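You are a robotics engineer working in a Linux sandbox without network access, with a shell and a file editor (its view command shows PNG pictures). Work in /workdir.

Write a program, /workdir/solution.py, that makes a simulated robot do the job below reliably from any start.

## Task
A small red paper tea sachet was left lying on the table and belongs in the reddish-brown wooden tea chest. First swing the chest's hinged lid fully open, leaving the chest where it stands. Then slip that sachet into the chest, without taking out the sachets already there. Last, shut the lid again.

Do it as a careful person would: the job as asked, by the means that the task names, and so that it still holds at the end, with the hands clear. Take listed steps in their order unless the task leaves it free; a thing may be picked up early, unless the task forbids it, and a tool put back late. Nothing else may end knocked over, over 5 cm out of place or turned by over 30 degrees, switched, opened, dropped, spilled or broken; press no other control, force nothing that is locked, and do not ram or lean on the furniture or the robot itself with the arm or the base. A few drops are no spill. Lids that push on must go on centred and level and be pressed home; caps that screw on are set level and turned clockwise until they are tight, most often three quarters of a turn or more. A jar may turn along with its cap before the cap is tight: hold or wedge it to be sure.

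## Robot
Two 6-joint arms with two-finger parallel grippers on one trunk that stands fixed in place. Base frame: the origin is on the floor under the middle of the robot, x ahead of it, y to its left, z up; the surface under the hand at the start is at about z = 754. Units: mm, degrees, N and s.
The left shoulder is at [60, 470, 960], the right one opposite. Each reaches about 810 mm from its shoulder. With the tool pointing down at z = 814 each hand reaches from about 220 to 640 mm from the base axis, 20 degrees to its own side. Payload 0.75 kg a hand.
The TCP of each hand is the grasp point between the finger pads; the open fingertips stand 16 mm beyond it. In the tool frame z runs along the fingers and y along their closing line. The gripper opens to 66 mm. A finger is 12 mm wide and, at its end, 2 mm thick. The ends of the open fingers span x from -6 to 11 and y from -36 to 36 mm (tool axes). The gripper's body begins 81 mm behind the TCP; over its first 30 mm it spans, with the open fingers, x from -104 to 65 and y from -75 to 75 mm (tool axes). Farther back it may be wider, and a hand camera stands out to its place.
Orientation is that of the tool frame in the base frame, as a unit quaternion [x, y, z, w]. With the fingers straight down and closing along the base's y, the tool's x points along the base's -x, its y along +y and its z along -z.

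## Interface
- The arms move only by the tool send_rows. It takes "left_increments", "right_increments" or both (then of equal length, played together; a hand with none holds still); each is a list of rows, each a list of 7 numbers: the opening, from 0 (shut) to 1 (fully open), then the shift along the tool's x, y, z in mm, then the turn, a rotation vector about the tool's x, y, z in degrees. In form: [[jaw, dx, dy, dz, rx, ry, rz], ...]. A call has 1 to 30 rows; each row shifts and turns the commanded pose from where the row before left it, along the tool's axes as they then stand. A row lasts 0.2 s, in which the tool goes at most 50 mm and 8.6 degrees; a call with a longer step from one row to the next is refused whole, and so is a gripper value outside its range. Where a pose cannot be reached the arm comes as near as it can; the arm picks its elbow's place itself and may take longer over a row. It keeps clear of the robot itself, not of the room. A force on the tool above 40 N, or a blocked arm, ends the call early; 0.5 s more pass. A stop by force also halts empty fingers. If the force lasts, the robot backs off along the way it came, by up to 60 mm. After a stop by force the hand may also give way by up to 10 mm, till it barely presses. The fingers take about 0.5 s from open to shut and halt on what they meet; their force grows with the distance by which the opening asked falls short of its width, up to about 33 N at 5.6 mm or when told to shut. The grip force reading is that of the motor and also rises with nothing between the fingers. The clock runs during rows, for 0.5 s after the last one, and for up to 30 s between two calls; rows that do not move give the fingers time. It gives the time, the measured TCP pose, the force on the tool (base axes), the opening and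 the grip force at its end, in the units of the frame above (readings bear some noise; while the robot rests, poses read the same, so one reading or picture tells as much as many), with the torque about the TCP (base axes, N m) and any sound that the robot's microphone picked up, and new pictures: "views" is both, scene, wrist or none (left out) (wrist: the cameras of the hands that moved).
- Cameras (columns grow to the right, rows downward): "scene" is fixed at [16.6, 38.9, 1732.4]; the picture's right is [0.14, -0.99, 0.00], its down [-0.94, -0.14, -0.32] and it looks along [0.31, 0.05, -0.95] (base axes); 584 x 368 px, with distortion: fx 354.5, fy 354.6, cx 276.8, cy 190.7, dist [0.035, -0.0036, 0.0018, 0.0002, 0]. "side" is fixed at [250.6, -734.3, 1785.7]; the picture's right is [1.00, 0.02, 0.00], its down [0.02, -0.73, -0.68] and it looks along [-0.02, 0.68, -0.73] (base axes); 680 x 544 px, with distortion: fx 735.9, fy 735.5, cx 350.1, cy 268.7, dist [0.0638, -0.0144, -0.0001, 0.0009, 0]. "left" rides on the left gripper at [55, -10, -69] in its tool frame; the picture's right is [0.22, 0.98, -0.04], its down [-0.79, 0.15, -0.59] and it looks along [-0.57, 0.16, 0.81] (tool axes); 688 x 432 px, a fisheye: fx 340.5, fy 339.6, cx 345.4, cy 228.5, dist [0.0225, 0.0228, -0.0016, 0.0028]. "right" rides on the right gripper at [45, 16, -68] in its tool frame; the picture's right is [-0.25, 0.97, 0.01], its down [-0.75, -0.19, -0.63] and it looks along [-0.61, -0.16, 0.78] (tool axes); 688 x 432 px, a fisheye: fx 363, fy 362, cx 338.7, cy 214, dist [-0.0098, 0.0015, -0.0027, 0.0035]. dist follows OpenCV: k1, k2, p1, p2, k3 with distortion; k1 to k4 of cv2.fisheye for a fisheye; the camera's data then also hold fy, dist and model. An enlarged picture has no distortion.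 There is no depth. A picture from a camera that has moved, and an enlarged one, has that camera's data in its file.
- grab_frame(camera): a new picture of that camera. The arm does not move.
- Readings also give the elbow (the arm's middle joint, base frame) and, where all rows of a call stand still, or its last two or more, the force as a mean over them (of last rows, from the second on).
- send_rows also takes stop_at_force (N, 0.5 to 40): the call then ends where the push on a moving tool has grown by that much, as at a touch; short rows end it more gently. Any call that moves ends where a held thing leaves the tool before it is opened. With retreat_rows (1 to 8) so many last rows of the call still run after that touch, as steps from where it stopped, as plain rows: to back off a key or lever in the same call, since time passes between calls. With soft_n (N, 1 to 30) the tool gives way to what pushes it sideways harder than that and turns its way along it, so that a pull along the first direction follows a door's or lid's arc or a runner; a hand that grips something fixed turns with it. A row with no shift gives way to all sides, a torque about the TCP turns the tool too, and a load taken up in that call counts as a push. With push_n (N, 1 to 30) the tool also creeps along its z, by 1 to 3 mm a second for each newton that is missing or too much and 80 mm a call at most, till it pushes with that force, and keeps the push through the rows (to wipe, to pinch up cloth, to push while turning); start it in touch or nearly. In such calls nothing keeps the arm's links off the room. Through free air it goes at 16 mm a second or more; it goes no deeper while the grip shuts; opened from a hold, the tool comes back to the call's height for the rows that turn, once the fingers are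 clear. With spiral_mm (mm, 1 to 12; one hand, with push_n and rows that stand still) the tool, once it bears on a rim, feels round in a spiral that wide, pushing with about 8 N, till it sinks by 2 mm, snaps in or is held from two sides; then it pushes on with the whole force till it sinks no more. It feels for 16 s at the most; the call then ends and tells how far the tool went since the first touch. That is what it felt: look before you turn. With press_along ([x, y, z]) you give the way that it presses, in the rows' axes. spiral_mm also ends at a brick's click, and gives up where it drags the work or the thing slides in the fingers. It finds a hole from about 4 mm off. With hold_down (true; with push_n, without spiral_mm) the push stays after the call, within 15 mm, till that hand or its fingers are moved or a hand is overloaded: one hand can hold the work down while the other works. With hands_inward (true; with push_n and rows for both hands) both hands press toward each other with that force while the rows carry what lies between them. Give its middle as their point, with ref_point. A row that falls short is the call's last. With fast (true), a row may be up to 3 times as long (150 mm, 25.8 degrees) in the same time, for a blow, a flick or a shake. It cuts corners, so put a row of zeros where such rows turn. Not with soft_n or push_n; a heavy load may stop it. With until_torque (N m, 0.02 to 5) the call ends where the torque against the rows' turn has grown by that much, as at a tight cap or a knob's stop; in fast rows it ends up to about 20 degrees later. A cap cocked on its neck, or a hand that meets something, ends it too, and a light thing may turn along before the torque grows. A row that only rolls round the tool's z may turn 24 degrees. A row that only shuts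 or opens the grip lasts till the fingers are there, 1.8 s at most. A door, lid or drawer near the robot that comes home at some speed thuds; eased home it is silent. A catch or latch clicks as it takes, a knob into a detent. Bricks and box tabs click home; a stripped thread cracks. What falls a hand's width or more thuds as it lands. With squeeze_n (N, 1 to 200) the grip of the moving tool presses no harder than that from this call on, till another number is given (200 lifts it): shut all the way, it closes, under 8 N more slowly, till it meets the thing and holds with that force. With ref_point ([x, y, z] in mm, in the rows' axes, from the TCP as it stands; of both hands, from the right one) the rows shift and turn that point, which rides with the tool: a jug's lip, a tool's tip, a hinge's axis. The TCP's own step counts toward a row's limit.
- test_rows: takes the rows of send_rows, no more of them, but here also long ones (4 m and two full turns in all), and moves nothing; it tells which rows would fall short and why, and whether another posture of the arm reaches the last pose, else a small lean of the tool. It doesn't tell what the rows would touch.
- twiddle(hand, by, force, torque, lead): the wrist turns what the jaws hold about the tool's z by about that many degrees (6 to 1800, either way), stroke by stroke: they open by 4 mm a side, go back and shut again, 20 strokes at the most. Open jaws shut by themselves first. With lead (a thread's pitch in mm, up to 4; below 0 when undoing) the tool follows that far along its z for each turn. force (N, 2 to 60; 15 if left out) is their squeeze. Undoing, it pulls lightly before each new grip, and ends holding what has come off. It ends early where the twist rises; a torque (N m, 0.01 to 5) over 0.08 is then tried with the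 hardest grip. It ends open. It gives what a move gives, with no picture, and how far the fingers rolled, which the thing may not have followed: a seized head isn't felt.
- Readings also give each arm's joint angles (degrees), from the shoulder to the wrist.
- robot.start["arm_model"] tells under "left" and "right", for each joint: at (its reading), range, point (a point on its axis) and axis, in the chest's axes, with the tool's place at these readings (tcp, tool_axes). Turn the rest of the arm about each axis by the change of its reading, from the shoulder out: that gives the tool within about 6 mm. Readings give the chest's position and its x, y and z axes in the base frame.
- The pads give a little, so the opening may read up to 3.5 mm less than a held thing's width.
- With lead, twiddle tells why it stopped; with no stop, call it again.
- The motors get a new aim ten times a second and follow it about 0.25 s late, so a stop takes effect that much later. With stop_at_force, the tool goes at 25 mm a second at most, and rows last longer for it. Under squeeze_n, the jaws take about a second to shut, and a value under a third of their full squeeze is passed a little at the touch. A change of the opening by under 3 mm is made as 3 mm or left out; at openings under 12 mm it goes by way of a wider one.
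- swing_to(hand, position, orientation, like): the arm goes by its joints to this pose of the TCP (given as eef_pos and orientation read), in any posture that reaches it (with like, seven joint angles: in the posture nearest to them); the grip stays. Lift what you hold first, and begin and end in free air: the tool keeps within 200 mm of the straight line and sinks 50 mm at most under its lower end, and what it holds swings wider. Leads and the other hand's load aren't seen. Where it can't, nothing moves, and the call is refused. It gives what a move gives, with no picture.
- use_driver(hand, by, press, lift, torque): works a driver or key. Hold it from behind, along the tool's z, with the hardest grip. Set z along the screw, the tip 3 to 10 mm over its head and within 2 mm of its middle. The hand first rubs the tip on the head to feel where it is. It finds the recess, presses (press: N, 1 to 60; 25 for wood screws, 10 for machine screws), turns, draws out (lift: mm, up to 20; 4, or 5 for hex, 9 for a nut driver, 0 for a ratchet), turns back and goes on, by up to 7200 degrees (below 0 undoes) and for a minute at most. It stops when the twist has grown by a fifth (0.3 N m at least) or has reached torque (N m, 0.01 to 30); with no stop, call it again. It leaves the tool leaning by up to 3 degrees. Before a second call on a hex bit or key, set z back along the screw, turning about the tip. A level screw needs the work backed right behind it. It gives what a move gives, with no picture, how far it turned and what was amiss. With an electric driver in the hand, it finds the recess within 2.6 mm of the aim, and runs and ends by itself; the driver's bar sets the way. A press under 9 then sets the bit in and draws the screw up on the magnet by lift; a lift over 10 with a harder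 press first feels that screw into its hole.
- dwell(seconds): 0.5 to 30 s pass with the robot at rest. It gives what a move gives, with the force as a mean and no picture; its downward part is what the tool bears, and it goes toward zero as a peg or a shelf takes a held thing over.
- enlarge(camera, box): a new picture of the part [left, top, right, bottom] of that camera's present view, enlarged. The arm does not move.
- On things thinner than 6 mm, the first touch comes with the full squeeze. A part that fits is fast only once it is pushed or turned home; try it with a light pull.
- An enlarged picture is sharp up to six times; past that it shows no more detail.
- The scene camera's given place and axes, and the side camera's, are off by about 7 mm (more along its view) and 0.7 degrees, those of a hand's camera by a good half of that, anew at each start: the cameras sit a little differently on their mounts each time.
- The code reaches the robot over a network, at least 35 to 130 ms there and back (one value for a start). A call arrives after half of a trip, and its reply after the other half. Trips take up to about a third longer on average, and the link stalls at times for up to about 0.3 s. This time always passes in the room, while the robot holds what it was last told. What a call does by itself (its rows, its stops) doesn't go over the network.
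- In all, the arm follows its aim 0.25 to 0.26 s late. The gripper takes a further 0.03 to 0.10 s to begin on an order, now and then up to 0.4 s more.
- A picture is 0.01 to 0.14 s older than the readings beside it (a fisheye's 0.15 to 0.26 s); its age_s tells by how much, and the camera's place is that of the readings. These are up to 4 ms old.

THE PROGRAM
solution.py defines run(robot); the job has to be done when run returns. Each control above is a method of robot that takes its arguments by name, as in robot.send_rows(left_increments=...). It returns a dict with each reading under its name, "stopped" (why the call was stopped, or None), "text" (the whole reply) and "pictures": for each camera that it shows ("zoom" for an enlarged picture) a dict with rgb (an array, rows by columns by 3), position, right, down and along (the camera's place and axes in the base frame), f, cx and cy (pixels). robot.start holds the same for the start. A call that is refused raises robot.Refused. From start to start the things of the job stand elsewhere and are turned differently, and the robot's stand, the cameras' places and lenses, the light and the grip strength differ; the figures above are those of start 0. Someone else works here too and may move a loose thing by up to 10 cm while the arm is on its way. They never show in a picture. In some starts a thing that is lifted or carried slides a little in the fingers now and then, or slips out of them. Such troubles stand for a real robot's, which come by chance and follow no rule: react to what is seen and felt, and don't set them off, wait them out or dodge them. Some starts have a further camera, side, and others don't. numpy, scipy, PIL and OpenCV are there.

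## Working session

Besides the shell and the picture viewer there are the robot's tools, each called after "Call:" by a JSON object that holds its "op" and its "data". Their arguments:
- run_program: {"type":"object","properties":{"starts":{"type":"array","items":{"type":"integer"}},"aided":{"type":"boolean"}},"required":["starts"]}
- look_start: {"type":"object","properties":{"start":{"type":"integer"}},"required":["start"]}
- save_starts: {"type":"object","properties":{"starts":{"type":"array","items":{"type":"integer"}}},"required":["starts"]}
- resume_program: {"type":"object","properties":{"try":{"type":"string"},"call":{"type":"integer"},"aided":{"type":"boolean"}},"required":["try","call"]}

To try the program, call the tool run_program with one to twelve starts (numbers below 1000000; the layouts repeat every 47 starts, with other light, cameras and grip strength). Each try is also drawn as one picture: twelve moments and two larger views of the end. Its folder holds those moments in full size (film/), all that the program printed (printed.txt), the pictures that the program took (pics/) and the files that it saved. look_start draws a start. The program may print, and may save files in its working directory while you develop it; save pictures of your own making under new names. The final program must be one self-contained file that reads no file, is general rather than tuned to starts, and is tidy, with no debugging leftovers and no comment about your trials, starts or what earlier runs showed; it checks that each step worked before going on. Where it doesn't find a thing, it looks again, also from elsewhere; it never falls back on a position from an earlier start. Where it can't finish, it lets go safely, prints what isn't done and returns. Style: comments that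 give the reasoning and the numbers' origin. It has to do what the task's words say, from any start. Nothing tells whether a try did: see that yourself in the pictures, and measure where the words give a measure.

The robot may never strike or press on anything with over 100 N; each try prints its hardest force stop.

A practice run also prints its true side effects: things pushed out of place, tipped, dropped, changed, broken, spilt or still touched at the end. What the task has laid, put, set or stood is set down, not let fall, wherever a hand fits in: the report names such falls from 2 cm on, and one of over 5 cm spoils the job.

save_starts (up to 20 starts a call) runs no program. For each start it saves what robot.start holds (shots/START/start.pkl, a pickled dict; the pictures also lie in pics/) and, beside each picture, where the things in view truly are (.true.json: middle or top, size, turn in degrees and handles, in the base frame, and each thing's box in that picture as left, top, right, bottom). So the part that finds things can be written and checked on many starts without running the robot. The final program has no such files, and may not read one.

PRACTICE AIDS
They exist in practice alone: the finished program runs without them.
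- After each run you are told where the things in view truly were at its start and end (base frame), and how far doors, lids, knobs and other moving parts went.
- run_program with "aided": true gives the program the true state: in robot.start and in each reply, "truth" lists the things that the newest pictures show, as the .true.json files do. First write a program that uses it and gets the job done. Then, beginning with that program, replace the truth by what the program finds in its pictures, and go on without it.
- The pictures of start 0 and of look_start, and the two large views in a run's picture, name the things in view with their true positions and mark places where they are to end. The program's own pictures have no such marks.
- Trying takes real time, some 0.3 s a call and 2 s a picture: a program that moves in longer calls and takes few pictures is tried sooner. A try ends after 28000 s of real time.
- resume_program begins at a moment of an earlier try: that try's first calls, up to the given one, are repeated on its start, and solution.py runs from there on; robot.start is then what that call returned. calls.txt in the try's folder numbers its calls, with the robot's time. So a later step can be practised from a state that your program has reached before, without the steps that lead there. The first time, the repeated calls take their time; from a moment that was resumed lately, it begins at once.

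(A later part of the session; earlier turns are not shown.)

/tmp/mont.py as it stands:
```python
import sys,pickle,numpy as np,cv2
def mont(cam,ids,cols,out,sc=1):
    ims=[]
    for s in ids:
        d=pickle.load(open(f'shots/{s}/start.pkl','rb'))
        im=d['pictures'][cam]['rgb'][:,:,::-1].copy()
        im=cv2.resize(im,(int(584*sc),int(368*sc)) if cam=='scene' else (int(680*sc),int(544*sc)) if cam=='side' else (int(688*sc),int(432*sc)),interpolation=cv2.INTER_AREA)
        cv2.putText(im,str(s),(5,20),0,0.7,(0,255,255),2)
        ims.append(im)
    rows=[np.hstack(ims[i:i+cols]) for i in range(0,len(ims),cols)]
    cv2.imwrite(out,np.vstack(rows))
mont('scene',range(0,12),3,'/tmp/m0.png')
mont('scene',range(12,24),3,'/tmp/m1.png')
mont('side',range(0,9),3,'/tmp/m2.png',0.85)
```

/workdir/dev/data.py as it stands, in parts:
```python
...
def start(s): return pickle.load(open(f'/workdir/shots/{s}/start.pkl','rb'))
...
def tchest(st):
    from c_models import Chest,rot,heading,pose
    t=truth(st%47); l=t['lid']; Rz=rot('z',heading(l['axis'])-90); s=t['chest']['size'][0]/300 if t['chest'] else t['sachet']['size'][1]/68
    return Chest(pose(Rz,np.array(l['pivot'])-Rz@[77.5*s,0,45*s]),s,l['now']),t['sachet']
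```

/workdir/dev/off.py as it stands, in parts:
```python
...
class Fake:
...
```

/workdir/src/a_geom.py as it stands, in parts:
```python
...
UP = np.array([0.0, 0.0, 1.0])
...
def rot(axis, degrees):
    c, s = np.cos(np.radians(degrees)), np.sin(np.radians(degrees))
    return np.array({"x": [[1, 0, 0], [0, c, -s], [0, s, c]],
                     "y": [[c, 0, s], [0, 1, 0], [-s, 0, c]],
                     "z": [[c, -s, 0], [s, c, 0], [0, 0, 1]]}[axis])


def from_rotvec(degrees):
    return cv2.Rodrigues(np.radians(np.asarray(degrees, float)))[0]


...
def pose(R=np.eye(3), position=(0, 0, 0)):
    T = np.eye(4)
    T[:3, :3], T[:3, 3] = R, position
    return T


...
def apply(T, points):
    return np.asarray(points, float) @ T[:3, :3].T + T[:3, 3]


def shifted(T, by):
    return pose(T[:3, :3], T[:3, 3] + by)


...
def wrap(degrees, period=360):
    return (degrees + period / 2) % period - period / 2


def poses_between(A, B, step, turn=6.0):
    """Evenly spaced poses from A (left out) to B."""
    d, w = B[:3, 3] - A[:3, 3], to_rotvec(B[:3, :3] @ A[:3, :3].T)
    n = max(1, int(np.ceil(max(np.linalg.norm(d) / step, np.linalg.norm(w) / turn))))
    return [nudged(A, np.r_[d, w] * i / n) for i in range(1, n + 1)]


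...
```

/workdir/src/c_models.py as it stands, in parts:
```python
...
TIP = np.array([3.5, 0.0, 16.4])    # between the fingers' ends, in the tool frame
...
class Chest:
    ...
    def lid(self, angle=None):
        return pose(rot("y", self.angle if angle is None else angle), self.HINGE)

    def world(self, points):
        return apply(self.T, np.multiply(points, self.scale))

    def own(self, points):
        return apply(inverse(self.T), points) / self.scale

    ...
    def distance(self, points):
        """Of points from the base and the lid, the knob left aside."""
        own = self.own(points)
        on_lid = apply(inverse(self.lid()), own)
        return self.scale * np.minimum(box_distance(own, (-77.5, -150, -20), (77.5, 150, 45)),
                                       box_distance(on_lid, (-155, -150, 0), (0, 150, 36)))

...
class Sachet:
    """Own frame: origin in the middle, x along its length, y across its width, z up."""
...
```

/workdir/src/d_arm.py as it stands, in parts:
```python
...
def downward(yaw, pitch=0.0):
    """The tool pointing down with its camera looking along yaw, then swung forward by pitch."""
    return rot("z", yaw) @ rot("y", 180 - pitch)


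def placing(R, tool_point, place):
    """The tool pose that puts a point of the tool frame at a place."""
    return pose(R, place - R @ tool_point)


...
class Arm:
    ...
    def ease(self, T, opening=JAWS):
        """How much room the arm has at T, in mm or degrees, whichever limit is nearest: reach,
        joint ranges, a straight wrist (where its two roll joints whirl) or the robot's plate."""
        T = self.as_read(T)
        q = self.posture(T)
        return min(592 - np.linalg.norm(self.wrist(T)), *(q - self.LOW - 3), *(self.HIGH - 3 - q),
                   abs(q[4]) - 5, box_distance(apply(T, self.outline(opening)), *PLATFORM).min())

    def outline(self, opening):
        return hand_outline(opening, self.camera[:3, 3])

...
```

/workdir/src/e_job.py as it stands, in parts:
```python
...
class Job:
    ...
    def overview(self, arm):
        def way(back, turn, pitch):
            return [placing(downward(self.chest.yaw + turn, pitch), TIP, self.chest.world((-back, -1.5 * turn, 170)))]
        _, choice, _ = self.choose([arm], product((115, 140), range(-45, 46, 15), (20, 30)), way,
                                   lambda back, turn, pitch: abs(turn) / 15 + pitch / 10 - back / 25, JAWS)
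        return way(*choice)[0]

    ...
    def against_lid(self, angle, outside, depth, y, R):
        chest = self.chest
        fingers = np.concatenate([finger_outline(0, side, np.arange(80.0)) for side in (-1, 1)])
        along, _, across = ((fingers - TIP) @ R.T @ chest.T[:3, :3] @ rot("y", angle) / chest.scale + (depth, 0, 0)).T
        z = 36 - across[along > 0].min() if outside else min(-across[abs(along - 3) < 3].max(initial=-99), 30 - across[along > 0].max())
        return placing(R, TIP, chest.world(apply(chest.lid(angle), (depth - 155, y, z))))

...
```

```bash
cd /workdir && cat src/e_job.py dev/build.py dev/dbg.py dev/lg
```

```text
from d_arm import *  #SRC
# ------------------------------------------------------------------- the job

class Job:
    def __init__(self, robot):
        self.robot = robot
        self.arms = [Arm(robot, "left"), Arm(robot, "right")]
        self.fixed = [name for name in ("scene", "side") if name in robot.start["pictures"]]
        self.chest = None

    def park(self, arm):
        arm.swing(pose(downward(0), (270, 450 * arm.side, 1080)))

    def enlarged(self, camera, view, points):
        """An enlarged picture, from a fixed camera, of the part that holds the points."""
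        pixels = view.project(points)
        middle, half = (pixels.max(0) + pixels.min(0)) / 2, np.maximum(np.ptp(pixels, axis=0) / 2 + 15, 50)
        box = np.r_[np.maximum(middle - half, 0), np.minimum(middle + half, view.size)]
        return View(self.robot.enlarge(camera=camera, box=box.astype(int).tolist())["pictures"]["zoom"])

    def find_chest(self, angles):
        for camera in self.fixed:
            view = View(self.robot.grab_frame(camera=camera)["pictures"][camera])
            for T in red_rectangles(view, level_grid((500, 0, TABLE_Z + 60), 600, 5), (175, 315), 0.14, 3):
                guess = Chest(shifted(T, -60 * UP), 1.0, 0)
                close = self.enlarged(camera, view, guess.world([(x, y, z) for x in (-90, 90) for y in (-165, 165) for z in (0, 120)]))
                chest, share = fit_chest(Edges(close), guess, angles)
                log('chest', camera, chest.T[:3, 3], chest.yaw, chest.scale, chest.angle, share)  #DBG
                if share > 0.62:
                    self.chest = chest
                    return
        raise Setback("the chest was not found")

    def locate_by_chest(self, arm, rough=False, angles=None):
        view = arm.look()
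        spread = (14, 3) if rough else (5, 1.5)
        T, angle, share = arm.sight_chest(view, self.chest, angles or [self.chest.angle], *spread)
        log('  sight chest', T[:3, 3] - arm.tool()[:3, 3], to_rotvec(arm.tool()[:3, :3].T @ T[:3, :3]), 'angle', angle, 'share', share)  #DBG
        if share < 0.5:
            raise Setback("the hand camera does not show the chest where it was")
        arm.learn(T)
        self.chest.angle = angle

    # ---- the lid

    def choose(self, arms, choices, way, cost, opening):
        """The arm and the choice whose way (a list of poses) leaves room and costs least."""
        plans = [(min(arm.ease(T, opening) for T in poses), arm, choice)
                 for choice in choices for poses in [way(*choice)] for arm in arms]
        room, arm, choice = max(plans, key=lambda p: min(p[0], 6) + min(p[0], 20) / 4 - cost(*p[2]))
        'overview' in way.__qualname__ or log('plan', way.__qualname__[4:].split('.')[0], arm.name, room, choice)  #DBG
        return arm, choice, room

    def overview(self, arm):
        def way(back, turn, pitch):
            return [placing(downward(self.chest.yaw + turn, pitch), TIP, self.chest.world((-back, -1.5 * turn, 170)))]
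        _, choice, _ = self.choose([arm], product((115, 140), range(-45, 46, 15), (20, 30)), way,
                                   lambda back, turn, pitch: abs(turn) / 15 + pitch / 10 - back / 25, JAWS)
        return way(*choice)[0]

    def survey(self, arm, angles, swing=False):
        (arm.approach if swing else arm.move)(self.overview(arm), jaw=JAWS)
        self.locate_by_chest(arm, True, list(angles))
        log(' survey', self.chest.angle, arm.offset); tell(self)  #DBG

    def turn_by_knob(self, goal):
        chest, arm, start = self.chest, self.lid_arm, self.chest.angle
        lifting = goal > start

        def pinch(angle, roll, pitch):
            R = chest.T[:3, :3] @ rot("y", angle) @ rot("x", roll) @ downward(0, pitch + angle)
            return placing(R, (2, 0, 6) if lifting else (3, 0, 4), chest.knob(angle))

        def way(*choice):
            return drawn_back(pinch(start, *choice), 50), pinch(start, *choice), pinch(goal, *choice)

        _, choice, _ = self.choose([arm], product(range(-60, 61, 15), (25, 35, 45, 55) if lifting else (55, 65, 75)), way,
                                   lambda roll, pitch: abs(roll) / 15 + abs(pitch - 55) / 10, 45)
        arm.move(drawn_back(pinch(start, *choice), 50), drawn_back(pinch(start, *choice), 25), jaw=45)
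        self.locate_by_chest(arm)
        aim = np.zeros(3)
        for attempt in range(3):
            if attempt:
                arm.move(drawn_back(target, 25))
            target = pinch(chest.angle, *choice)
            arm.move(shifted(target, aim), step=10)
            aim += target[:3, 3] - arm.tool()[:3, 3]
            self.locate_by_chest(arm)
            miss = (inverse(arm.tool()) @ pinch(chest.angle, *choice))[:3, 3]
            log(' knob miss', miss); tell(self)  #DBG
            if np.all(np.abs(miss) < (2.5, 4, 3)):
                break
        arm.grip(0, squeeze_n=25)
        log(' gripped', arm.opening / chest.scale)
        arm.move(*[shifted(pinch(a, *choice), UP * (5 if lifting else np.interp(a, (55, 75), (0, -12))))
                   for a in np.linspace(chest.angle, goal, 10)])
        arm.grip(45)
        arm.move(drawn_back(arm.tool(), 30))
        self.survey(arm, np.linspace(goal, start, 6))

    def hold_chest(self, places):
        chest, arm = self.chest, self.helper

        def way(place, turn, pitch):
            T = placing(downward(chest.yaw - turn * arm.side, pitch), (10.8, 0, 4.4),
                        chest.world((place, 144 * arm.side, 45)))
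            return shifted(drawn_back(T, 60), 50 * UP), shifted(T, 25 * UP), T, shifted(T, 7 * (T[:3, 0] - UP))

        _, choice, room = self.choose([arm], product(places, range(30, 101, 10), (45, 50, 55, 60)), way,
                                      lambda place, turn, pitch: 3 * places.index(place) + abs(turn - 70) / 20 + abs(pitch - 55) / 10, 0)
        far, near, touching, pressing = way(*choice)
        arm.approach(shifted(drawn_back(far, 70), 40 * UP), far, jaw=45)
        self.locate_by_chest(arm, True)
        arm.move(near)
        self.locate_by_chest(arm)
        arm.grip(0, squeeze_n=20)
        arm.move(touching, pressing, step=8)
        log(' held'); tell(self)  #DBG

    def let_chest_go(self):
        arm = self.helper
        arm.move(shifted(arm.tool(), 25 * (UP - arm.tool()[:3, 0])), shifted(drawn_back(arm.tool(), 130), 100 * UP))
        self.park(arm)
        log(' let go'); tell(self)  #DBG

    def against_lid(self, angle, outside, depth, y, R):
        chest = self.chest
        fingers = np.concatenate([finger_outline(0, side, np.arange(80.0)) for side in (-1, 1)])
        along, _, across = ((fingers - TIP) @ R.T @ chest.T[:3, :3] @ rot("y", angle) / chest.scale + (depth, 0, 0)).T
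        z = 36 - across[along > 0].min() if outside else min(-across[abs(along - 3) < 3].max(initial=-99), 30 - across[along > 0].max())
        return placing(R, TIP, chest.world(apply(chest.lid(angle), (depth - 155, y, z))))

    def push_open(self):
        chest, arm, start = self.chest, self.lid_arm, self.chest.angle

        def touch(angle, y, turn, pitch):
            R = downward(chest.yaw + turn, np.interp(angle, (HALF_OPEN, Chest.OPEN), (55, pitch)))
            return self.against_lid(angle, False, np.interp(angle, (HALF_OPEN, 70), (30, 22)), y * arm.side, R)

        def way(*choice):
            return [drawn_back(touch(start - 10, *choice), 60)] + [touch(a, *choice) for a in (start - 10, 70, 95)]

        _, choice, _ = self.choose([arm], product(range(-40, 81, 20), range(-60, 61, 15), (25, 40, 55)), way,
                                   lambda y, turn, pitch: y / 20 + abs(turn) / 30 + pitch / 20, 0)
        arm.move(way(*choice)[0], jaw=0)
        goal = 78
        for _ in range(4):
            at = min(chest.angle - 10, 70)
            arm.move(*[touch(a, *choice) for a in np.linspace(at, goal, 2 + int((goal - at) / 4))], jaw=0)
            arm.move(touch(goal - 15, *choice))
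            log(' to', goal)
            self.survey(arm, np.arange(min(goal, Chest.OPEN), chest.angle - 3, -6))
            if chest.angle > Chest.OPEN - 1:
                break
            goal += Chest.OPEN + 1.5 - chest.angle

    def push_shut(self):
        chest, arm, start = self.chest, self.lid_arm, self.chest.angle

        def touch(angle, y, turn, pitch):
            R = downward(chest.yaw + turn, pitch)
            return self.against_lid(angle, True, np.interp(angle, (35, 65), (35, 22)), y * arm.side, R)

        def way(*choice):
            over = shifted(touch(start + 7, *choice), -45 * (chest.T @ chest.lid(start))[:3, 0])
            return [over] + [touch(a, *choice) for a in (start + 7, start / 2, -4)]

        _, choice, room = self.choose([arm], product((-30, 30), range(-75, 61, 15), (35, 45, 55)), way,
                                   lambda y, turn, pitch: 9 * (y * turn * arm.side > 0) + abs(turn) / 30 + abs(pitch - 45) / 10, 0)
        if start > 70 and (room < 5 or FORCE_KNOB):
            self.turn_by_knob(50)
            return self.push_shut()
        over = way(*choice)[0]
        arm.move(shifted(over, -80 * chest.T[:3, 0]), over, *[touch(a, *choice) for a in np.r_[np.arange(start + 7, 8, -4), np.arange(7, -5, -1.5)]], jaw=0)
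        arm.move(shifted(arm.tool(), 40 * UP))
        self.survey(arm, (0, 5, 10))


FORCE_KNOB = False
HALF_OPEN = 45
def run(robot):
    job = Job(robot)
    for arm in job.arms:
        job.park(arm)
        arm.look()
    job.lid_arm, job.helper = job.arms
    try:
        job.find_chest((0, 7, 14, 21))
        job.survey(job.lid_arm, range(0, 26, 5), True)
        job.helper.offset = job.lid_arm.offset.copy()
        job.turn_by_knob(HALF_OPEN)
        job.hold_chest((-40, -55))
        job.push_open()
        job.let_chest_go()
        job.push_shut()
    except (Setback, robot.Refused) as e: print(e); log('STOP', e)
import sys,glob,re
final='final' in sys.argv
out=''
for f in sorted(glob.glob('/workdir/src/*.py')):
    for l in open(f):
        if l.rstrip().endswith('#SRC') or (final and l.rstrip().endswith('#DBG')): continue
        out+=l
if not final:
    out=open('/workdir/dev/dbg.py').read()+out
    for f in sys.argv[1:]: out+='\n'+open(f).read()
open('/workdir/solution.py','w').write(out.rstrip()+'\n'); compile(out,'s','exec'); print(len(out.split('\n')),'lines')
import numpy as np, cv2, sys, json
np.set_printoptions(precision=1,suppress=True,linewidth=220)
_f=[None]; SHOWN=[]; OFFLINE=[False]
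def log(*a):
    a=[round(float(x),2) if isinstance(x,(float,np.floating)) else x for x in a]
    if OFFLINE[0]: return print(*a)
    if _f[0] is None: _f[0]=open('log.txt','w')
    print(*a,file=_f[0],flush=True)
def show(tag,edges,pts):
    view=edges.view; im=view.rgb.astype(np.uint8).copy(); borne,seen=edges.support(lambda x:pts,0)
    for p,b,s in zip(view.lens(pts[:,0]),borne,seen):
        if s: cv2.circle(im,(int(p[0]*16),int(p[1]*16)),16,(0,255,0) if b>.4 else (0,128,255),-1,cv2.LINE_AA,4)
    SHOWN.append(im if OFFLINE[0] else 0)
    if not OFFLINE[0]: cv2.imwrite('fit%02d_%s.jpg'%(len(SHOWN),tag),im[:,:,::-1]); log('   [fit%02d]'%len(SHOWN))
_t0={}
def tell(job):
    if 'truth' not in job.robot.start: return
    th=job.robot.grab_frame(camera='scene')['truth']
    th=th['things'] if isinstance(th,dict) else th
    o=[]
    for t in th:
        if t['name']=='tea chest lid':
            v=np.r_[t['pivot'],np.degrees(np.arctan2(t['axis'][1],t['axis'][0]))]; o+=['chest moved',v-_t0.setdefault('c',v),'lid',t['now']]
        if t['name']=='tea chest' and 'tilt' in t: o+=['tilt',t['tilt']]
    log('   TRUTH',*o)
#!/bin/bash
# lg RUN PATTERN
for d in /workdir/runs/$(printf %03d $1)_start*; do echo "== ${d##*_}"; grep -E "$2" $d/log.txt | cut -c1-${3:-170} | sed -z 's/\n   TRUTH chest moved/ T/g; s/ tilt 0//g; s/  */ /g'; done
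```

```bash
cd /workdir && cat runs/014_start27/log.txt | tail -32 | cut -c1-200; cat dev/data.py dev/off.py dev/t_plan.py dev/t_scene_old.py dev/mont.py
```

```text
  move r 36.2 [419.1 -16.  792. ] err [ 1.1  5.8 16.4] [ 0.2 -1.9 -1.2] F [-6.5, -4.2, 18.1] op 0.0 q [  38.   47.   88.   81.   48. -128.]
 held
   TRUTH chest moved [1.  2.  0.  0.5] lid 44.7 tilt 0
plan push_open left 23.29 (-40, -15, 25)
  move l 38.7 [306.7  47.9 892.3] err [-1.7 -0.3 -1.9] [-0.   0.2  0.3] F [0.8, -2.7, 4.0] op 0.0 q [ 81.  41.  80. -56.  84. 125.]
  move l 42.1 [420.9 111.6 933. ] err [-2.6 -1.4 -2.7] [0.3 0.3 0.2] F [-3.9, 0.0, -7.5] op 0.0 q [ 60.  29.  82. -40.  69.  99.]
  move l 43.2 [392.2  92.1 916. ] err [-0.7 -0.7 -2.5] [0.2 0.2 0.2] F [2.5, -3.0, 5.1] op 0.0 q [ 67.  32.  84. -50.  72. 111.]
 to 78
  move l 45.0 [258.2  41.7 930.4] err [-1.  -1.1 -2.3] [-0.1 -0.2  0.2] F [-4.7, 21.7, -3.1] op 65.7 q [ 75.  33.  71. -22.  87. 117.]
   [fit07]
  sight chest [-2.5 -1.3  0.8] [0.2 0.1 0.4] angle 72.3 share 0.79
 survey 72.3 [5.1 2.9 4.4]
   TRUTH chest moved [2.  2.  0.  0.5] lid 71.7 tilt 0
  move l 51.2 [464.7 141.8 936.6] err [-4.4 -6.7 -0.9] [0.6 0.2 0.4] F [-17.7, 12.7, 1.3] op 0.0 q [ 51.  29.  77. -30.  68.  85.]
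  move l 52.2 [433.6 120.3 936.2] err [ 2.  -0.3 -2.1] [-0.1  0.1 -0.1] F [13.5, -18.3, -2.8] op 0.0 q [ 56.  29.  80. -36.  69.  93.]
 to 99.2
  move l 54.5 [258.2  41.7 930.4] err [ 0.2  1.5 -2.5] [-0.   0.1  0.2] F [-5.6, 21.9, -3.3] op 65.7 q [ 75.  32.  72. -21.  87. 117.]
   [fit08]
  sight chest [-0.2 -0.8 -1.3] [-0.3  0.1 -0.1] angle 93.37 share 0.78
 survey 93.37 [4.9 2.  3.1]
   TRUTH chest moved [3.  2.  0.  0.5] lid 92.0 tilt 0
  move r 58.7 [ 429.9 -118.5  979.4] err [-0.8 -1.4 -0.9] [-0.1  0.5 -0. ] F [13.9, 8.0, -4.1] op 0.0 q [  25.   20.   98.   64.   63. -112.]
  swing r 60.9 [ 255.1 -454.7 1071. ] [ 3.6  1.5 -3.4] [  0. -30. 117.   4.  94.  -6.] None
 let go
   TRUTH chest moved [3.  1.  0.  0.5] lid 92.0
plan push_shut left 27.82 (30, 0, 45)
  move l 72.3 [310.9 114.4 838.2] err [-0.7 -0.8 -1.1] [ 0.2  0.  -0.1] F [-5.0, 16.0, 5.1] op 0.0 q [ 74.  39.  90. -45.  79. 135.]
  move l 73.3 [310.2 113.5 877.1] err [-0.7 -1.1 -1.5] [0.1 0.3 0. ] F [-0.3, 1.9, -9.5] op 0.0 q [ 74.  35.  89. -44.  82. 131.]
  move l 75.0 [258.2  41.7 930.4] err [-1.6  1.5 -0.5] [-0.1 -0.2  0.1] F [-2.9, 9.0, -7.4] op 66.0 q [ 75.  32.  72. -22.  87. 118.]
   [fit09]
  sight chest [-18.7 -57.4 -14.9] [-3.6  6.5 -9. ] angle -2.78 share 0.25
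STOP the hand camera does not show the chest where it was
import json,pickle,glob,numpy as np,cv2
def start(s): return pickle.load(open(f'/workdir/shots/{s}/start.pkl','rb'))
def truth(s):
    th={}
    for ss in {s,s%47,s%47+47}:
      for f in glob.glob(f'/workdir/shots/{ss}/pics/*.true.json'):
        for t in json.load(open(f))['things']:
            th[(t['name'],tuple(t.get('centre',t.get('top',[]))))]=t
    th=list(th.values())
    lid=[t for t in th if t['name']=='tea chest lid'][0]
    ch=([t for t in th if t['name']=='tea chest']+[None])[0]
    sa=[t for t in th if t['name']=='tea sachet' and t['tilt']==0][0]
    return dict(lid=lid,chest=ch,sachet=sa,all=th)
def pic(path):
    path=path[:-4] if path.endswith('.png') else path
    d=json.load(open(path+'.json'))
    for k in ('position','right','down','along','dist'):
        if k in d: d[k]=np.array(d[k],float)
    d['rgb']=cv2.imread(path+'.png')[:,:,::-1].copy()
    return d
def run(n,s): return pickle.load(open(f'/workdir/runs/{n:03d}_start{s}/data.pkl','rb'))
S8=[0,2,4,5,7,8,9,11,12,16,27,34]
def sheet(ims,cols,w,out='/tmp/m.png',labels=None):
    o=[]
    for i,im in enumerate(ims):
        im=cv2.resize(np.ascontiguousarray(im[:,:,::-1]),(w,int(im.shape[0]*w/im.shape[1])),interpolation=cv2.INTER_AREA if w<im.shape[1] else cv2.INTER_CUBIC)
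        if labels is not None: cv2.putText(im,str(labels[i]),(4,16),0,0.5,(0,0,0),3);cv2.putText(im,str(labels[i]),(4,16),0,0.5,(0,255,255),1)
        o.append(im)
    rows=[]
    for i in range(0,len(o),cols):
        r=o[i:i+cols]; h=max(x.shape[0] for x in r)
        rows.append(np.hstack([np.pad(x,((0,h-x.shape[0]),(0,0),(0,0))) for x in r]+[np.zeros((h,w,3),np.uint8)]*(cols-len(r))))
    cv2.imwrite(out,np.vstack(rows))
def wrist(r): return [(k,v) for k,v in r['pictures'].items() if k in('left','right')][0]
def tchest(st):
    from c_models import Chest,rot,heading,pose
    t=truth(st%47); l=t['lid']; Rz=rot('z',heading(l['axis'])-90); s=t['chest']['size'][0]/300 if t['chest'] else t['sachet']['size'][1]/68
    return Chest(pose(Rz,np.array(l['pivot'])-Rz@[77.5*s,0,45*s]),s,l['now']),t['sachet']
import sys,time,builtins; sys.path.insert(0,'/workdir/dev'); sys.path.insert(0,'/workdir/src')
from data import *; from vis import *; import dbg; from dbg import SHOWN
dbg.OFFLINE[0]=True; builtins.log=lambda *a:None; builtins.show=dbg.show
class Fake:
    def __init__(s,r): s.start=s.r=r
    def grab_frame(s,camera): return s.r
from off import *; import e_job; from e_job import *
o=[]; builtins.log=lambda *a: a[0]=='plan' and o.extend([a[1][:6],round(a[3]),a[4]]); builtins.tell=lambda j:0
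for n in ('move','approach','grip','swing'): setattr(Arm,n,lambda *a,**k:None)
Job.locate_by_chest=lambda *a,**k:None
for st in range(47):
    j=Job(Fake(start(st))); j.chest=tchest(st)[0]; j.lid_arm,j.helper=j.arms; o.clear(); t0=time.time()
    for a in j.arms: a.camera=pose(position=(52,0,-69))
    j.lift_lid(); j.hold_chest((-40,-55)); j.push_open(); j.chest.angle=92; j.tip_lid(); j.chest.angle=58; j.push_shut()
    if min(o[10::3])<12: print(st,*o[9:],round(time.time()-t0,1))
import sys,time; sys.path.insert(0,'/workdir/dev'); sys.path.insert(0,'/workdir/src')
from data import *; from c_models import *; from vis import *
np.set_printoptions(precision=1,suppress=True,linewidth=200)
def tchest(st):
    t=truth(st); l=t['lid']; Rz=rot('z',heading(l['axis'])-90); s=t['chest']['size'][0]/300 if t['chest'] else t['sachet']['size'][1]/68
    return Chest(pose(Rz,np.array(l['pivot'])-Rz@[77.5*s,0,45*s]),s,l['now']),t['sachet']
E_=[]
for st in list(range(60))+[100+s for s in S8]:
    r=start(st) if st<100 else run(8,st-100)['park']; tc,ts=tchest(st%100)
    v=View(r['pictures']['scene']); e=Edges(v); t0=time.time()
    c=red_rectangles(v,level_grid((500,0,TABLE_Z+60),560,5),(170,310),.25,3)
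    fs=[fit_chest(e,Chest(shifted(T,-60*UP),1,9),12,5,.05,8) for T in c]
    i=int(np.argmax([f[1] for f in fs])); ch=fs[i][0]
    if st>=100: ch,q=fit_chest(Edges(View(run(8,st-100)['zchest']['pictures']['zoom'])),ch,4,1,.02,4); fs.append((ch,q))
    g=level_grid((450,0,TABLE_Z+2.5),450,3)
    ign=behind(ch.own(g.reshape(-1,3)),ch.own(v.pose[:3,3]),[((-80,-153,0),(80,153,85))]).reshape(g.shape[:2])
    c=red_rectangles(v,g,Sachet.SIZE[:2]*ch.scale,.8,3,ign)
    ss=[fit_sachet(v,Sachet(T,ch.scale)) for T in c]; j=int(np.argmax([f[1] for f in ss])); sa=ss[j][0]
    if st>=100: sa,q=fit_sachet(View(run(8,st-100)['zsachet']['pictures']['zoom']),sa); ss.append((sa,q))
    er=np.r_[(ch.T[:2,3]-tc.T[:2,3]),ch.yaw-tc.yaw,100*(ch.scale/tc.scale-1),ch.angle-tc.angle,sa.centre[:2]-ts['centre'][:2],wrap(sa.yaw-ts['yaw']-90,180),100*(sa.scale/ch.scale-1)]; E_.append(er)
    if st>=100 or i or j or (np.abs(er)>[30,30,3,4,4,30,30,5,4]).any() or fs[0][1]<.6: print(st,er,[round(float(f[1]),2) for f in fs],[round(float(f[1]),2) for f in ss],round(time.time()-t0,1))
print(np.median(E_,0),np.median(np.abs(E_),0))
import sys,cv2,numpy as np
# usage: mont.py out cols width files...
out,cols,w=sys.argv[1],int(sys.argv[2]),int(sys.argv[3])
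ims=[]
for f in sys.argv[4:]:
    im=cv2.imread(f); im=cv2.resize(im,(w,int(im.shape[0]*w/im.shape[1])),interpolation=cv2.INTER_AREA if w<im.shape[1] else cv2.INTER_CUBIC)
    p=f.split('/'); lab=(p[-3].split('start')[-1]+':' if len(p)>2 and 'start' in p[-3] else p[-2].split('start')[-1]+':' if len(p)>1 and 'start' in p[-2] else '')+p[-1][:-4]
    cv2.putText(im,lab,(4,16),0,0.5,(0,0,0),3);cv2.putText(im,lab,(4,16),0,0.5,(0,255,255),1); ims.append(im)
rows=[]
for i in range(0,len(ims),cols):
    r=ims[i:i+cols]; h=max(x.shape[0] for x in r)
    r=[np.pad(x,((0,h-x.shape[0]),(0,0),(0,0))) for x in r]+[np.zeros((h,w,3),np.uint8)]*(cols-len(r))
    rows.append(np.hstack(r))
cv2.imwrite(out,np.vstack(rows))
```

View /workdir/runs/014_start27/film.png

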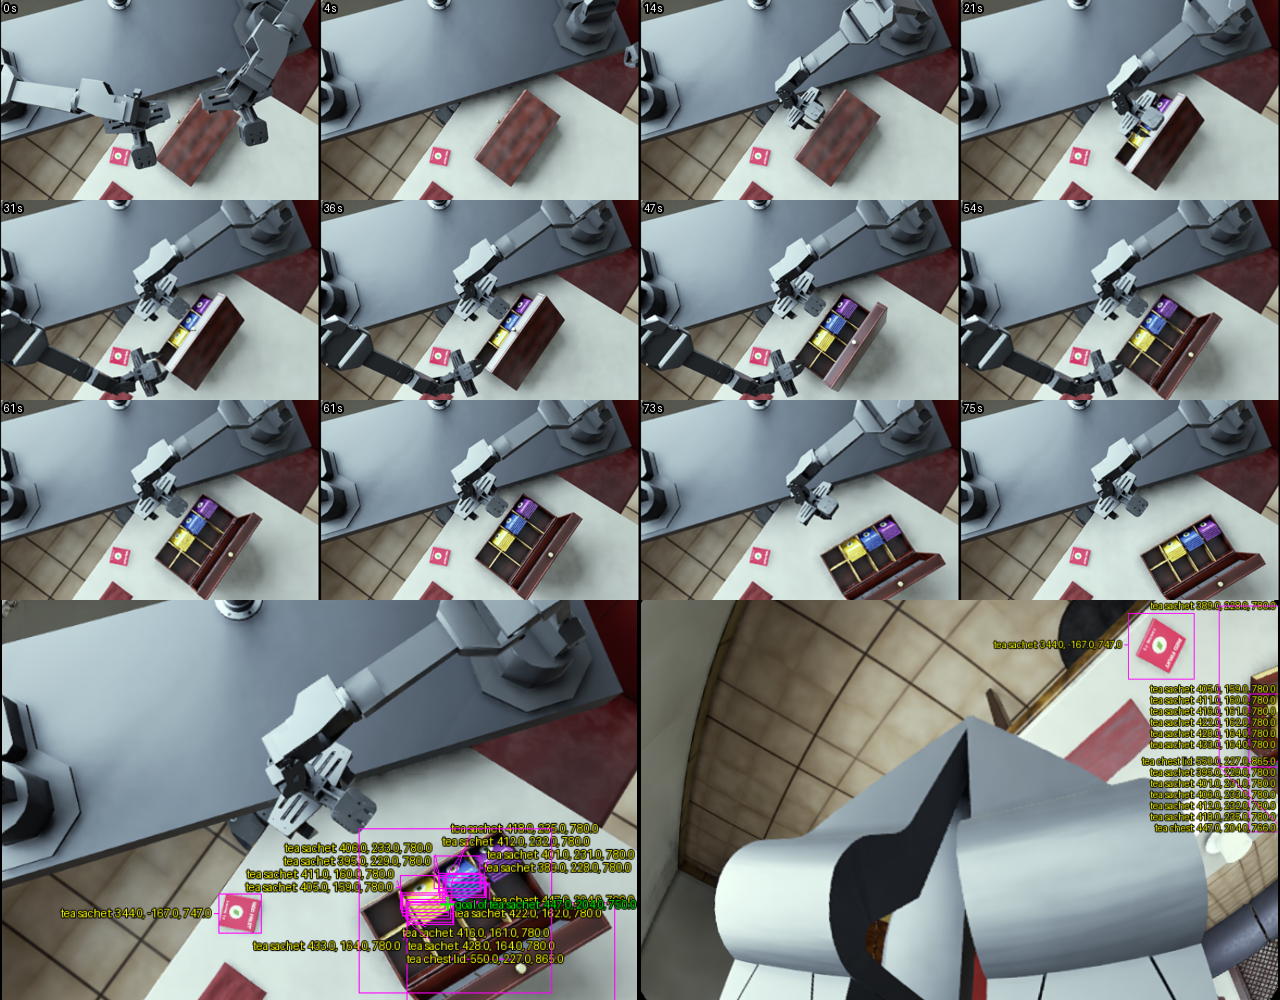

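```bash
cd /workdir && for s in 8 12; do echo == $s; grep -vE "fit0|camera|swing" runs/014_start$s/log.txt | head -24 | cut -c1-170| sed 's/  */ /g'; done; echo == 9; grep -vE "fit0|camera|swing" runs/014_start9/log.txt | tail -22 | cut -c1-170| sed 's/  */ /g'
```

```text
== 8
chest scene [488.3 315.7 750. ] -1.82 0.96 9.09 0.76
 move l 6.1 [351.8 320. 929.6] err [0.6 0.1 1.4] [-0.2 -0.3 0.3] F [-0.2, 0.0, 7.3] op 66.0 q [ 34. -10. 129. -15. 44. 41.]
 sight chest [ 5. -7.5 7.7] [ 0.1 -0.1 -1.4] angle 12.04 share 0.8
 survey 12.04 [ 5. -7.5 7.7]
 TRUTH chest moved [0. 0. 0. 0.] lid 12.4 tilt 0
plan turn_by_knob left 21.18 (0, 55)
 move l 9.3 [384.9 318.9 860.3] err [-0.8 -1.1 0.5] [ 0.4 -0.3 -0. ] F [-7.2, 5.8, 8.0] op 45.1 q [ 42. 8. 151. -127. 41. 159.]
 sight chest [-4.2 3.1 4.6] [-0.3 0.3 -0.1] angle 12.86 share 0.75
 move l 11.0 [406. 318.3 848.2] err [ 0.2 -0.6 -0.2] [0.6 0.1 0.1] F [-11.4, 4.6, 8.6] op 45.1 q [ 38. 15. 147. -134. 41. 163.]
 sight chest [-0.8 -3. -2.2] [-0.5 0.5 -0. ] angle 12.53 share 0.76
 knob miss [-1.3 3.7 -0.7]
 TRUTH chest moved [ 8. -1. 0. -0.6] lid 12.3 tilt 0
 grip 13.5 0 {'squeeze_n': 25} 12.7 22.1
 gripped 13.25
 move l 16.0 [456. 316.7 926.8] err [-3.1 0.4 -9.8] [0.2 1.6 0.5] F [-1.9, -2.6, -15.2] op 12.7 q [ 31. 4. 137. -115. 25. 133.]
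 grip 17.4 45 {} 44.9 0.1
 move l 18.3 [431.1 318.2 940.8] err [ 1. -1.4 -3.8] [-0.1 0.7 0. ] F [13.9, -6.4, -5.4] op 44.9 q [ 33. -3. 139. -105. 25. 124.]
 move l 20.1 [351.8 320. 929.6] err [ 1. -0.9 -0.7] [-0.1 -0.3 0.3] F [0.8, -1.4, -11.7] op 65.8 q [ 32. -10. 132. -15. 40. 38.]
 sight chest [ 2.9 -1.8 1.6] [-0. 0.2 -0.3] angle 43.55 share 0.8
 survey 43.55 [ 2.9 -9.2 11.7]
 TRUTH chest moved [11. -1. 0. -1.1] lid 42.5
plan hold_chest right -5.65 (-40, 60, 60)
 move r 25.8 [419. 136.1 884.7] err [-0.6 -2.1 -3. ] [ 0.3 0.4 -0.3] F [-2.9, -15.9, 7.7] op 45.1 q [ 61. 49. 68. -33. 4. 34.]
 sight chest [-15.5 0.9 5.2] [-1.7 -0.8 -1.1] angle 43.12 share 0.74
== 12
chest scene [568.7 33.7 750. ] -7.74 1.1 15.25 0.8
 move l 7.0 [413.8 54.7 953.6] err [-1.6 -0. -2.1] [-0. 0. 0.2] F [2.0, -1.1, 5.8] op 65.9 q [ 55. 30. 70. -16. 67. 52.]
 sight chest [-21.9 -7. 5.2] [0.7 0. 0.8] angle 17.25 share 0.81
 survey 17.25 [-21.9 -7. 5.2]
 TRUTH chest moved [0. 0. 0. 0.] lid 17.1 tilt 0
plan turn_by_knob left 26.96 (0, 55)
 move l 10.2 [460.2 48.4 889.5] err [-1.7 0.8 -0.3] [0.1 0.1 0.3] F [-9.2, 11.8, 4.4] op 45.0 q [ 57. 36. 89. -74. 40. 104.]
 sight chest [-7.6 -0.5 -5.6] [0.7 1.1 0. ] angle 17.64 share 0.71
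 move l 11.8 [481. 45.6 876.3] err [-2.2 -4.3 -1.3] [0.6 0. 0.2] F [-12.9, 14.3, 4.9] op 45.0 q [ 55. 40. 82. -75. 40. 102.]
 sight chest [-6.9 -0.9 -1.5] [-0.9 -0.4 -0.3] angle 17.05 share 0.72
 knob miss [-5.1 6.4 5.7]
 TRUTH chest moved [ 8. -2. 0. 0.] lid 17.0 tilt 0
 move l 12.9 [460.7 48.3 890.6] err [-1. -1.3 -5.4] [-0.1 0.6 0. ] F [10.4, -15.0, -7.2] op 45.0 q [ 55. 37. 86. -74. 40. 102.]
 move l 14.1 [482.5 50. 875.8] err [-2.7 -3.6 -0.2] [0.2 0.2 0.3] F [-13.5, 13.4, 5.2] op 45.0 q [ 53. 40. 83. -74. 38. 101.]
 sight chest [-6.4 0.3 0.4] [-0.5 -0. -0.5] angle 17.01 share 0.71
 knob miss [-2.7 -0.2 6.6]
 TRUTH chest moved [14. -3. 0. -0.6] lid 17.0 tilt 0
 move l 15.1 [460. 48.4 888.9] err [-1.6 1. -3.9] [0. 0.3 0.6] F [10.9, -14.7, -6.5] op 45.0 q [ 54. 37. 86. -74. 39. 101.]
 move l 16.3 [483. 49.3 874.6] err [-2.9 -1.9 -0.4] [ 0.4 -0. 0.5] F [-14.5, 12.8, 5.4] op 45.0 q [ 53. 40. 82. -75. 37. 100.]
 sight chest [-3.8 -0.3 -1.7] [-0.6 -0.6 -0.3] angle 17.41 share 0.71
 knob miss [-5.2 -0.8 2. ]
 TRUTH chest moved [21. -5. 0. -1.7] lid 16.9 tilt 0
 grip 19.0 0 {'squeeze_n': 25} 13.1 23.4
 gripped 11.91
== 9
 survey 92.81 [-5.3 29.6 2.7]
 TRUTH chest moved [ 6. -2. 0. 1.3] lid 92.0 tilt 0
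 move r 53.3 [ 536.8 -170.7 984. ] err [-1.7 -0.1 -1.7] [-0.2 0.6 -0.3] F [15.7, 7.1, -4.2] op 0.0 q [ 17. 23. 93. 69. 43. -98.]
 let go
 TRUTH chest moved [ 6. -2. 0. 1.1] lid 92.0
plan push_shut left -61.41 (30, -45, 55)
plan turn_by_knob left 13.44 (30, 65)
 move l 58.1 [663.7 108.8 981.8] err [-1.7 0.5 -3.6] [-0.2 0.3 0.1] F [-18.4, 15.2, 1.6] op 45.1 q [ 38. 46. 57. -60. 24. 72.]
 sight chest [-1. -5.4 -0.2] [-1.1 -0.2 -1.7] angle 93.24 share 0.63
 move l 59.7 [686.7 102.6 971.2] err [0.7 0.3 0.9] [ 0.2 -0.1 -0.1] F [-19.5, 14.9, 4.8] op 45.1 q [ 36. 52. 48. -49. 23. 59.]
 [fit10]
 sight chest [-2.3 1.1 -2.4] [ 0.3 0.9 -0.1] angle 92.57 share 0.58
 knob miss [-1.6 -2. -0.5]
 TRUTH chest moved [ 6. -2. 0. 1.1] lid 92.0 tilt 0
 grip 61.6 0 {'squeeze_n': 25} 10.8 21.6
 gripped 10.51
 move l 64.2 [566.7 70.9 942.2] err [10.7 4.6 29.5] [-1. -2.8 -1.1] F [7.9, -0.2, 16.3] op 9.9 q [ 51. 44. 62. -74. 47. 74.]
 grip 65.6 45 {} 43.3 0.0
 move l 66.8 [547.6 72.6 988. ] err [ 1.8 1.9 -3.8] [-0.2 0.3 0.4] F [15.9, -20.1, -3.0] op 45.1 q [ 53. 40. 68. -76. 49. 78.]
 move l 69.3 [439.4 64.4 941.4] err [-0.7 -0.4 -0.3] [-0.4 0.2 0. ] F [-16.1, 21.7, -4.1] op 66.0 q [ 54. 39. 57. -18. 72. 59.]
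 [fit11]
 sight chest [-21.3 3.5 3.7] [-2.4 -3.5 2.6] angle 94.16 share 0.31
```

```bash
cd /workdir/dev && cat > t_27.py <<'E'
from off import *; import e_job; from e_job import *
j=Job(Fake(start(27))); j.chest=tchest(27)[0]; j.lid_arm,j.helper=j.arms; c=j.chest; c.angle=92
for a in j.arms: a.camera=pose(position=(52,0,-69))
R=downward(c.yaw,45); t=j.against_lid(100.4,True,22,30,R); over=shifted(t,-45*(c.T@c.lid(93.4))[:3,0])
ps=[j.overview(j.lid_arm),shifted(over,-80*c.T[:3,0]),over,t]
for A,B in zip(ps,ps[1:]):
    print([round(c.distance(apply(T,j.lid_arm.outline(0))).min()) for T in poses_between(A,B,10)], c.own(apply(B,TIP)))
E
python3 t_27.py
```

```text
[135, 132, 130, 129, 128, 128, 129, 130, 127, 117, 107, 97, 87, 77, 68, 58, 48, 38, 29, 19, 9, -1, -3, -7, -6, -3, 3, 9] [139.5  30.  199.9]
[13, 19, 19, 19, 19, 19, 20, 20] [220.3  30.  199.9]
[11, 2, -3, -10, -14] [217.6  30.  154.5]
```

```bash
cd /workdir/dev && cat > t_reach.py <<'E'
from off import *; import e_job; from e_job import *
for st in range(47):
    j=Job(Fake(start(st))); c,ts=tchest(st); c.angle=92
    for a in j.arms: a.camera=pose(position=(52,0,-69))
    sa=Sachet(pose(rot('z',ts['yaw']+90),ts['centre']),c.scale); foot=sa.centre-2.5*UP
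    out=[]
    for a in j.arms:
        def room(T,op=66,k=0): return min(a.ease(T,op),c.distance(apply(T,a.outline(op))).min()+k)
        place={l:max(a.ease(placing(downward(c.yaw,s+l),TIP,c.world((-22,-109,48)))) for s in (45,55,65,75) if s+l<=70) for l in (-20,-10,0,10,20)}
        pk=[]
        for flip,l,side in product((0,180),place,(-1,1)):
            R=downward(sa.yaw+flip,l); F=rot('z',sa.yaw+flip); y=R[:,1]*side
            tip=TIP+[0,33*side,0]
            A=placing(from_rotvec(np.cross(UP,y)*8)@R,tip,foot+y*(sa.half[1]+6)); B=placing(R,tip,foot+y*(sa.half[1]-10)); C=shifted(B,F[:,0]*12)
            pk.append((min(room(T) for T in (A,B,C)),l))
        out+=[round(max(p for p,l in pk)),round(max(place.values())),round(max(min(p,place[l]) for p,l in pk))]
    print(st,'L',out[:3],'R',out[3:],np.round(sa.centre[:2]),round(wrap(sa.yaw,180)),'own',np.round(c.own(sa.centre)[:2]),'<<<' if max(out[2],out[5])<4 else '')
E
python3 t_reach.py
```

```text
0 L [1, 19, 1] R [1, 24, 1] [226. -60.] 37 own [-198. -161.] <<<
1 L [21, 31, 21] R [15, -10, -10] [282.   7.] 57 own [-195. -203.] 
2 L [7, -1, -1] R [4, 23, 4] [331.  55.] -78 own [-150.    3.] 
3 L [15, 15, 15] R [15, 0, 0] [376.   5.] 3 own [-187. -141.] 
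4 L [28, 26, 24] R [-38, -6, -38] [330.  90.] -20 own [-162.  -99.] 
5 L [-10, -5, -10] R [31, 27, 27] [268. -98.] 4 own [-204. -118.] 
6 L [5, 15, 5] R [29, 15, 15] [268. -76.] -16 own [-238. -181.] 
7 L [-22, 10, -22] R [-22, 33, -22] [224.   3.] -82 own [-164.  -37.] <<<
8 L [28, 36, 28] R [-22, -136, -136] [353. 129.] 29 own [-130. -207.] 
9 L [8, -80, -80] R [5, 14, 5] [437. -25.] -22 own [-167.  -45.] 
10 L [-93, -2, -93] R [31, 26, 26] [ 343. -143.] 18 own [-161. -186.] 
11 L [-20, 35, -20] R [-20, -50, -50] [225.  56.] 87 own [-237. -185.] <<<
12 L [-72, -7, -72] R [25, 16, 16] [ 414. -132.] 67 own [-136. -180.] 
13 L [-81, -2, -81] R [30, 25, 25] [ 352. -177.] -16 own [-124. -208.] 
14 L [-4, 4, -4] R [-2, 27, -2] [323. -34.] 87 own [-136.  -84.] <<<
15 L [6, 8, 6] R [18, 24, 18] [232. -26.] -28 own [-238.  -89.] 
16 L [-3, -7, -7] R [29, 9, 9] [ 331. -122.] -33 own [-303. -123.] 
17 L [18, 32, 18] R [4, -37, -37] [253.  76.] -34 own [-219. -159.] 
18 L [17, 6, 6] R [21, 26, 21] [300.  11.] 55 own [-155.  -49.] 
19 L [-38, -37, -41] R [20, 15, 15] [438. -73.] -1 own [-144. -121.] 
20 L [26, 21, 21] R [13, 13, 9] [301.  66.] 32 own [-170.  -65.] 
21 L [4, -140, -140] R [19, 17, 17] [398. -81.] -49 own [-208.  -27.] 
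22 L [12, 2, 2] R [24, 10, 10] [287. -41.] 0 own [-278. -109.] 
23 L [-14, 17, -14] R [-14, 12, -14] [233.  44.] -72 own [-241.  -62.] <<<
24 L [19, 21, 19] R [23, 2, 2] [332.  14.] 58 own [-205. -136.] 
25 L [3, 24, 3] R [20, -60, -60] [384.  -7.] 27 own [ -86. -206.] <<<
26 L [16, 24, 16] R [15, -38, -38] [355.  -1.] -2 own [-142. -200.] 
27 L [-73, 9, -73] R [33, 23, 23] [ 344. -167.] 61 own [-179. -224.] 
28 L [14, 36, 14] R [-21, -30, -30] [230. 131.] 27 own [-204. -107.] 
29 L [3, 32, 3] R [-3, 1, -3] [304.  59.] -59 own [-140. -137.] <<<
30 L [17, 9, 9] R [19, 28, 19] [298. -41.] -55 own [-157.  -95.] 
31 L [3, -19, -19] R [3, 28, 3] [320. -24.] -62 own [-142.  -45.] <<<
32 L [34, 33, 33] R [-88, -38, -88] [318. 186.] 11 own [-170.  -44.] 
33 L [-9, 21, -9] R [-9, 22, -9] [294.  33.] 84 own [-125.  -74.] <<<
34 L [25, 36, 25] R [-29, -85, -85] [296. 181.] 56 own [-171. -110.] 
35 L [4, 22, 4] R [16, -6, -6] [403.  10.] 38 own [-127. -166.] 
36 L [34, 35, 34] R [-76, -63, -76] [330. 177.] 15 own [-144.  -94.] 
37 L [-67, 3, -67] R [31, 25, 25] [ 352. -146.] 56 own [-135. -199.] 
38 L [-24, 9, -24] R [29, 21, 21] [318. -86.] 15 own [-184. -154.] 
39 L [16, 10, 8] R [10, -24, -24] [393. -27.] -45 own [-231. -186.] 
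40 L [11, 9, 9] R [21, 18, 18] [334.  -6.] 25 own [-154.  -94.] 
41 L [31, 34, 30] R [-25, -27, -32] [316. 114.] 4 own [-159. -113.] 
42 L [-16, 3, -16] R [-16, 22, -16] [220. -12.] 61 own [-306.  -84.] <<<
43 L [-71, -82, -82] R [23, 16, 16] [ 453. -110.] -6 own [-164. -126.] 
44 L [19, 30, 19] R [25, -8, -8] [298. -23.] -67 own [-205. -226.] 
45 L [33, 16, 16] R [-35, -7, -35] [245. 130.] -4 own [-292.   -3.] 
46 L [13, 3, 3] R [12, 26, 12] [332. -59.] -81 own [-154. -103.] 
```

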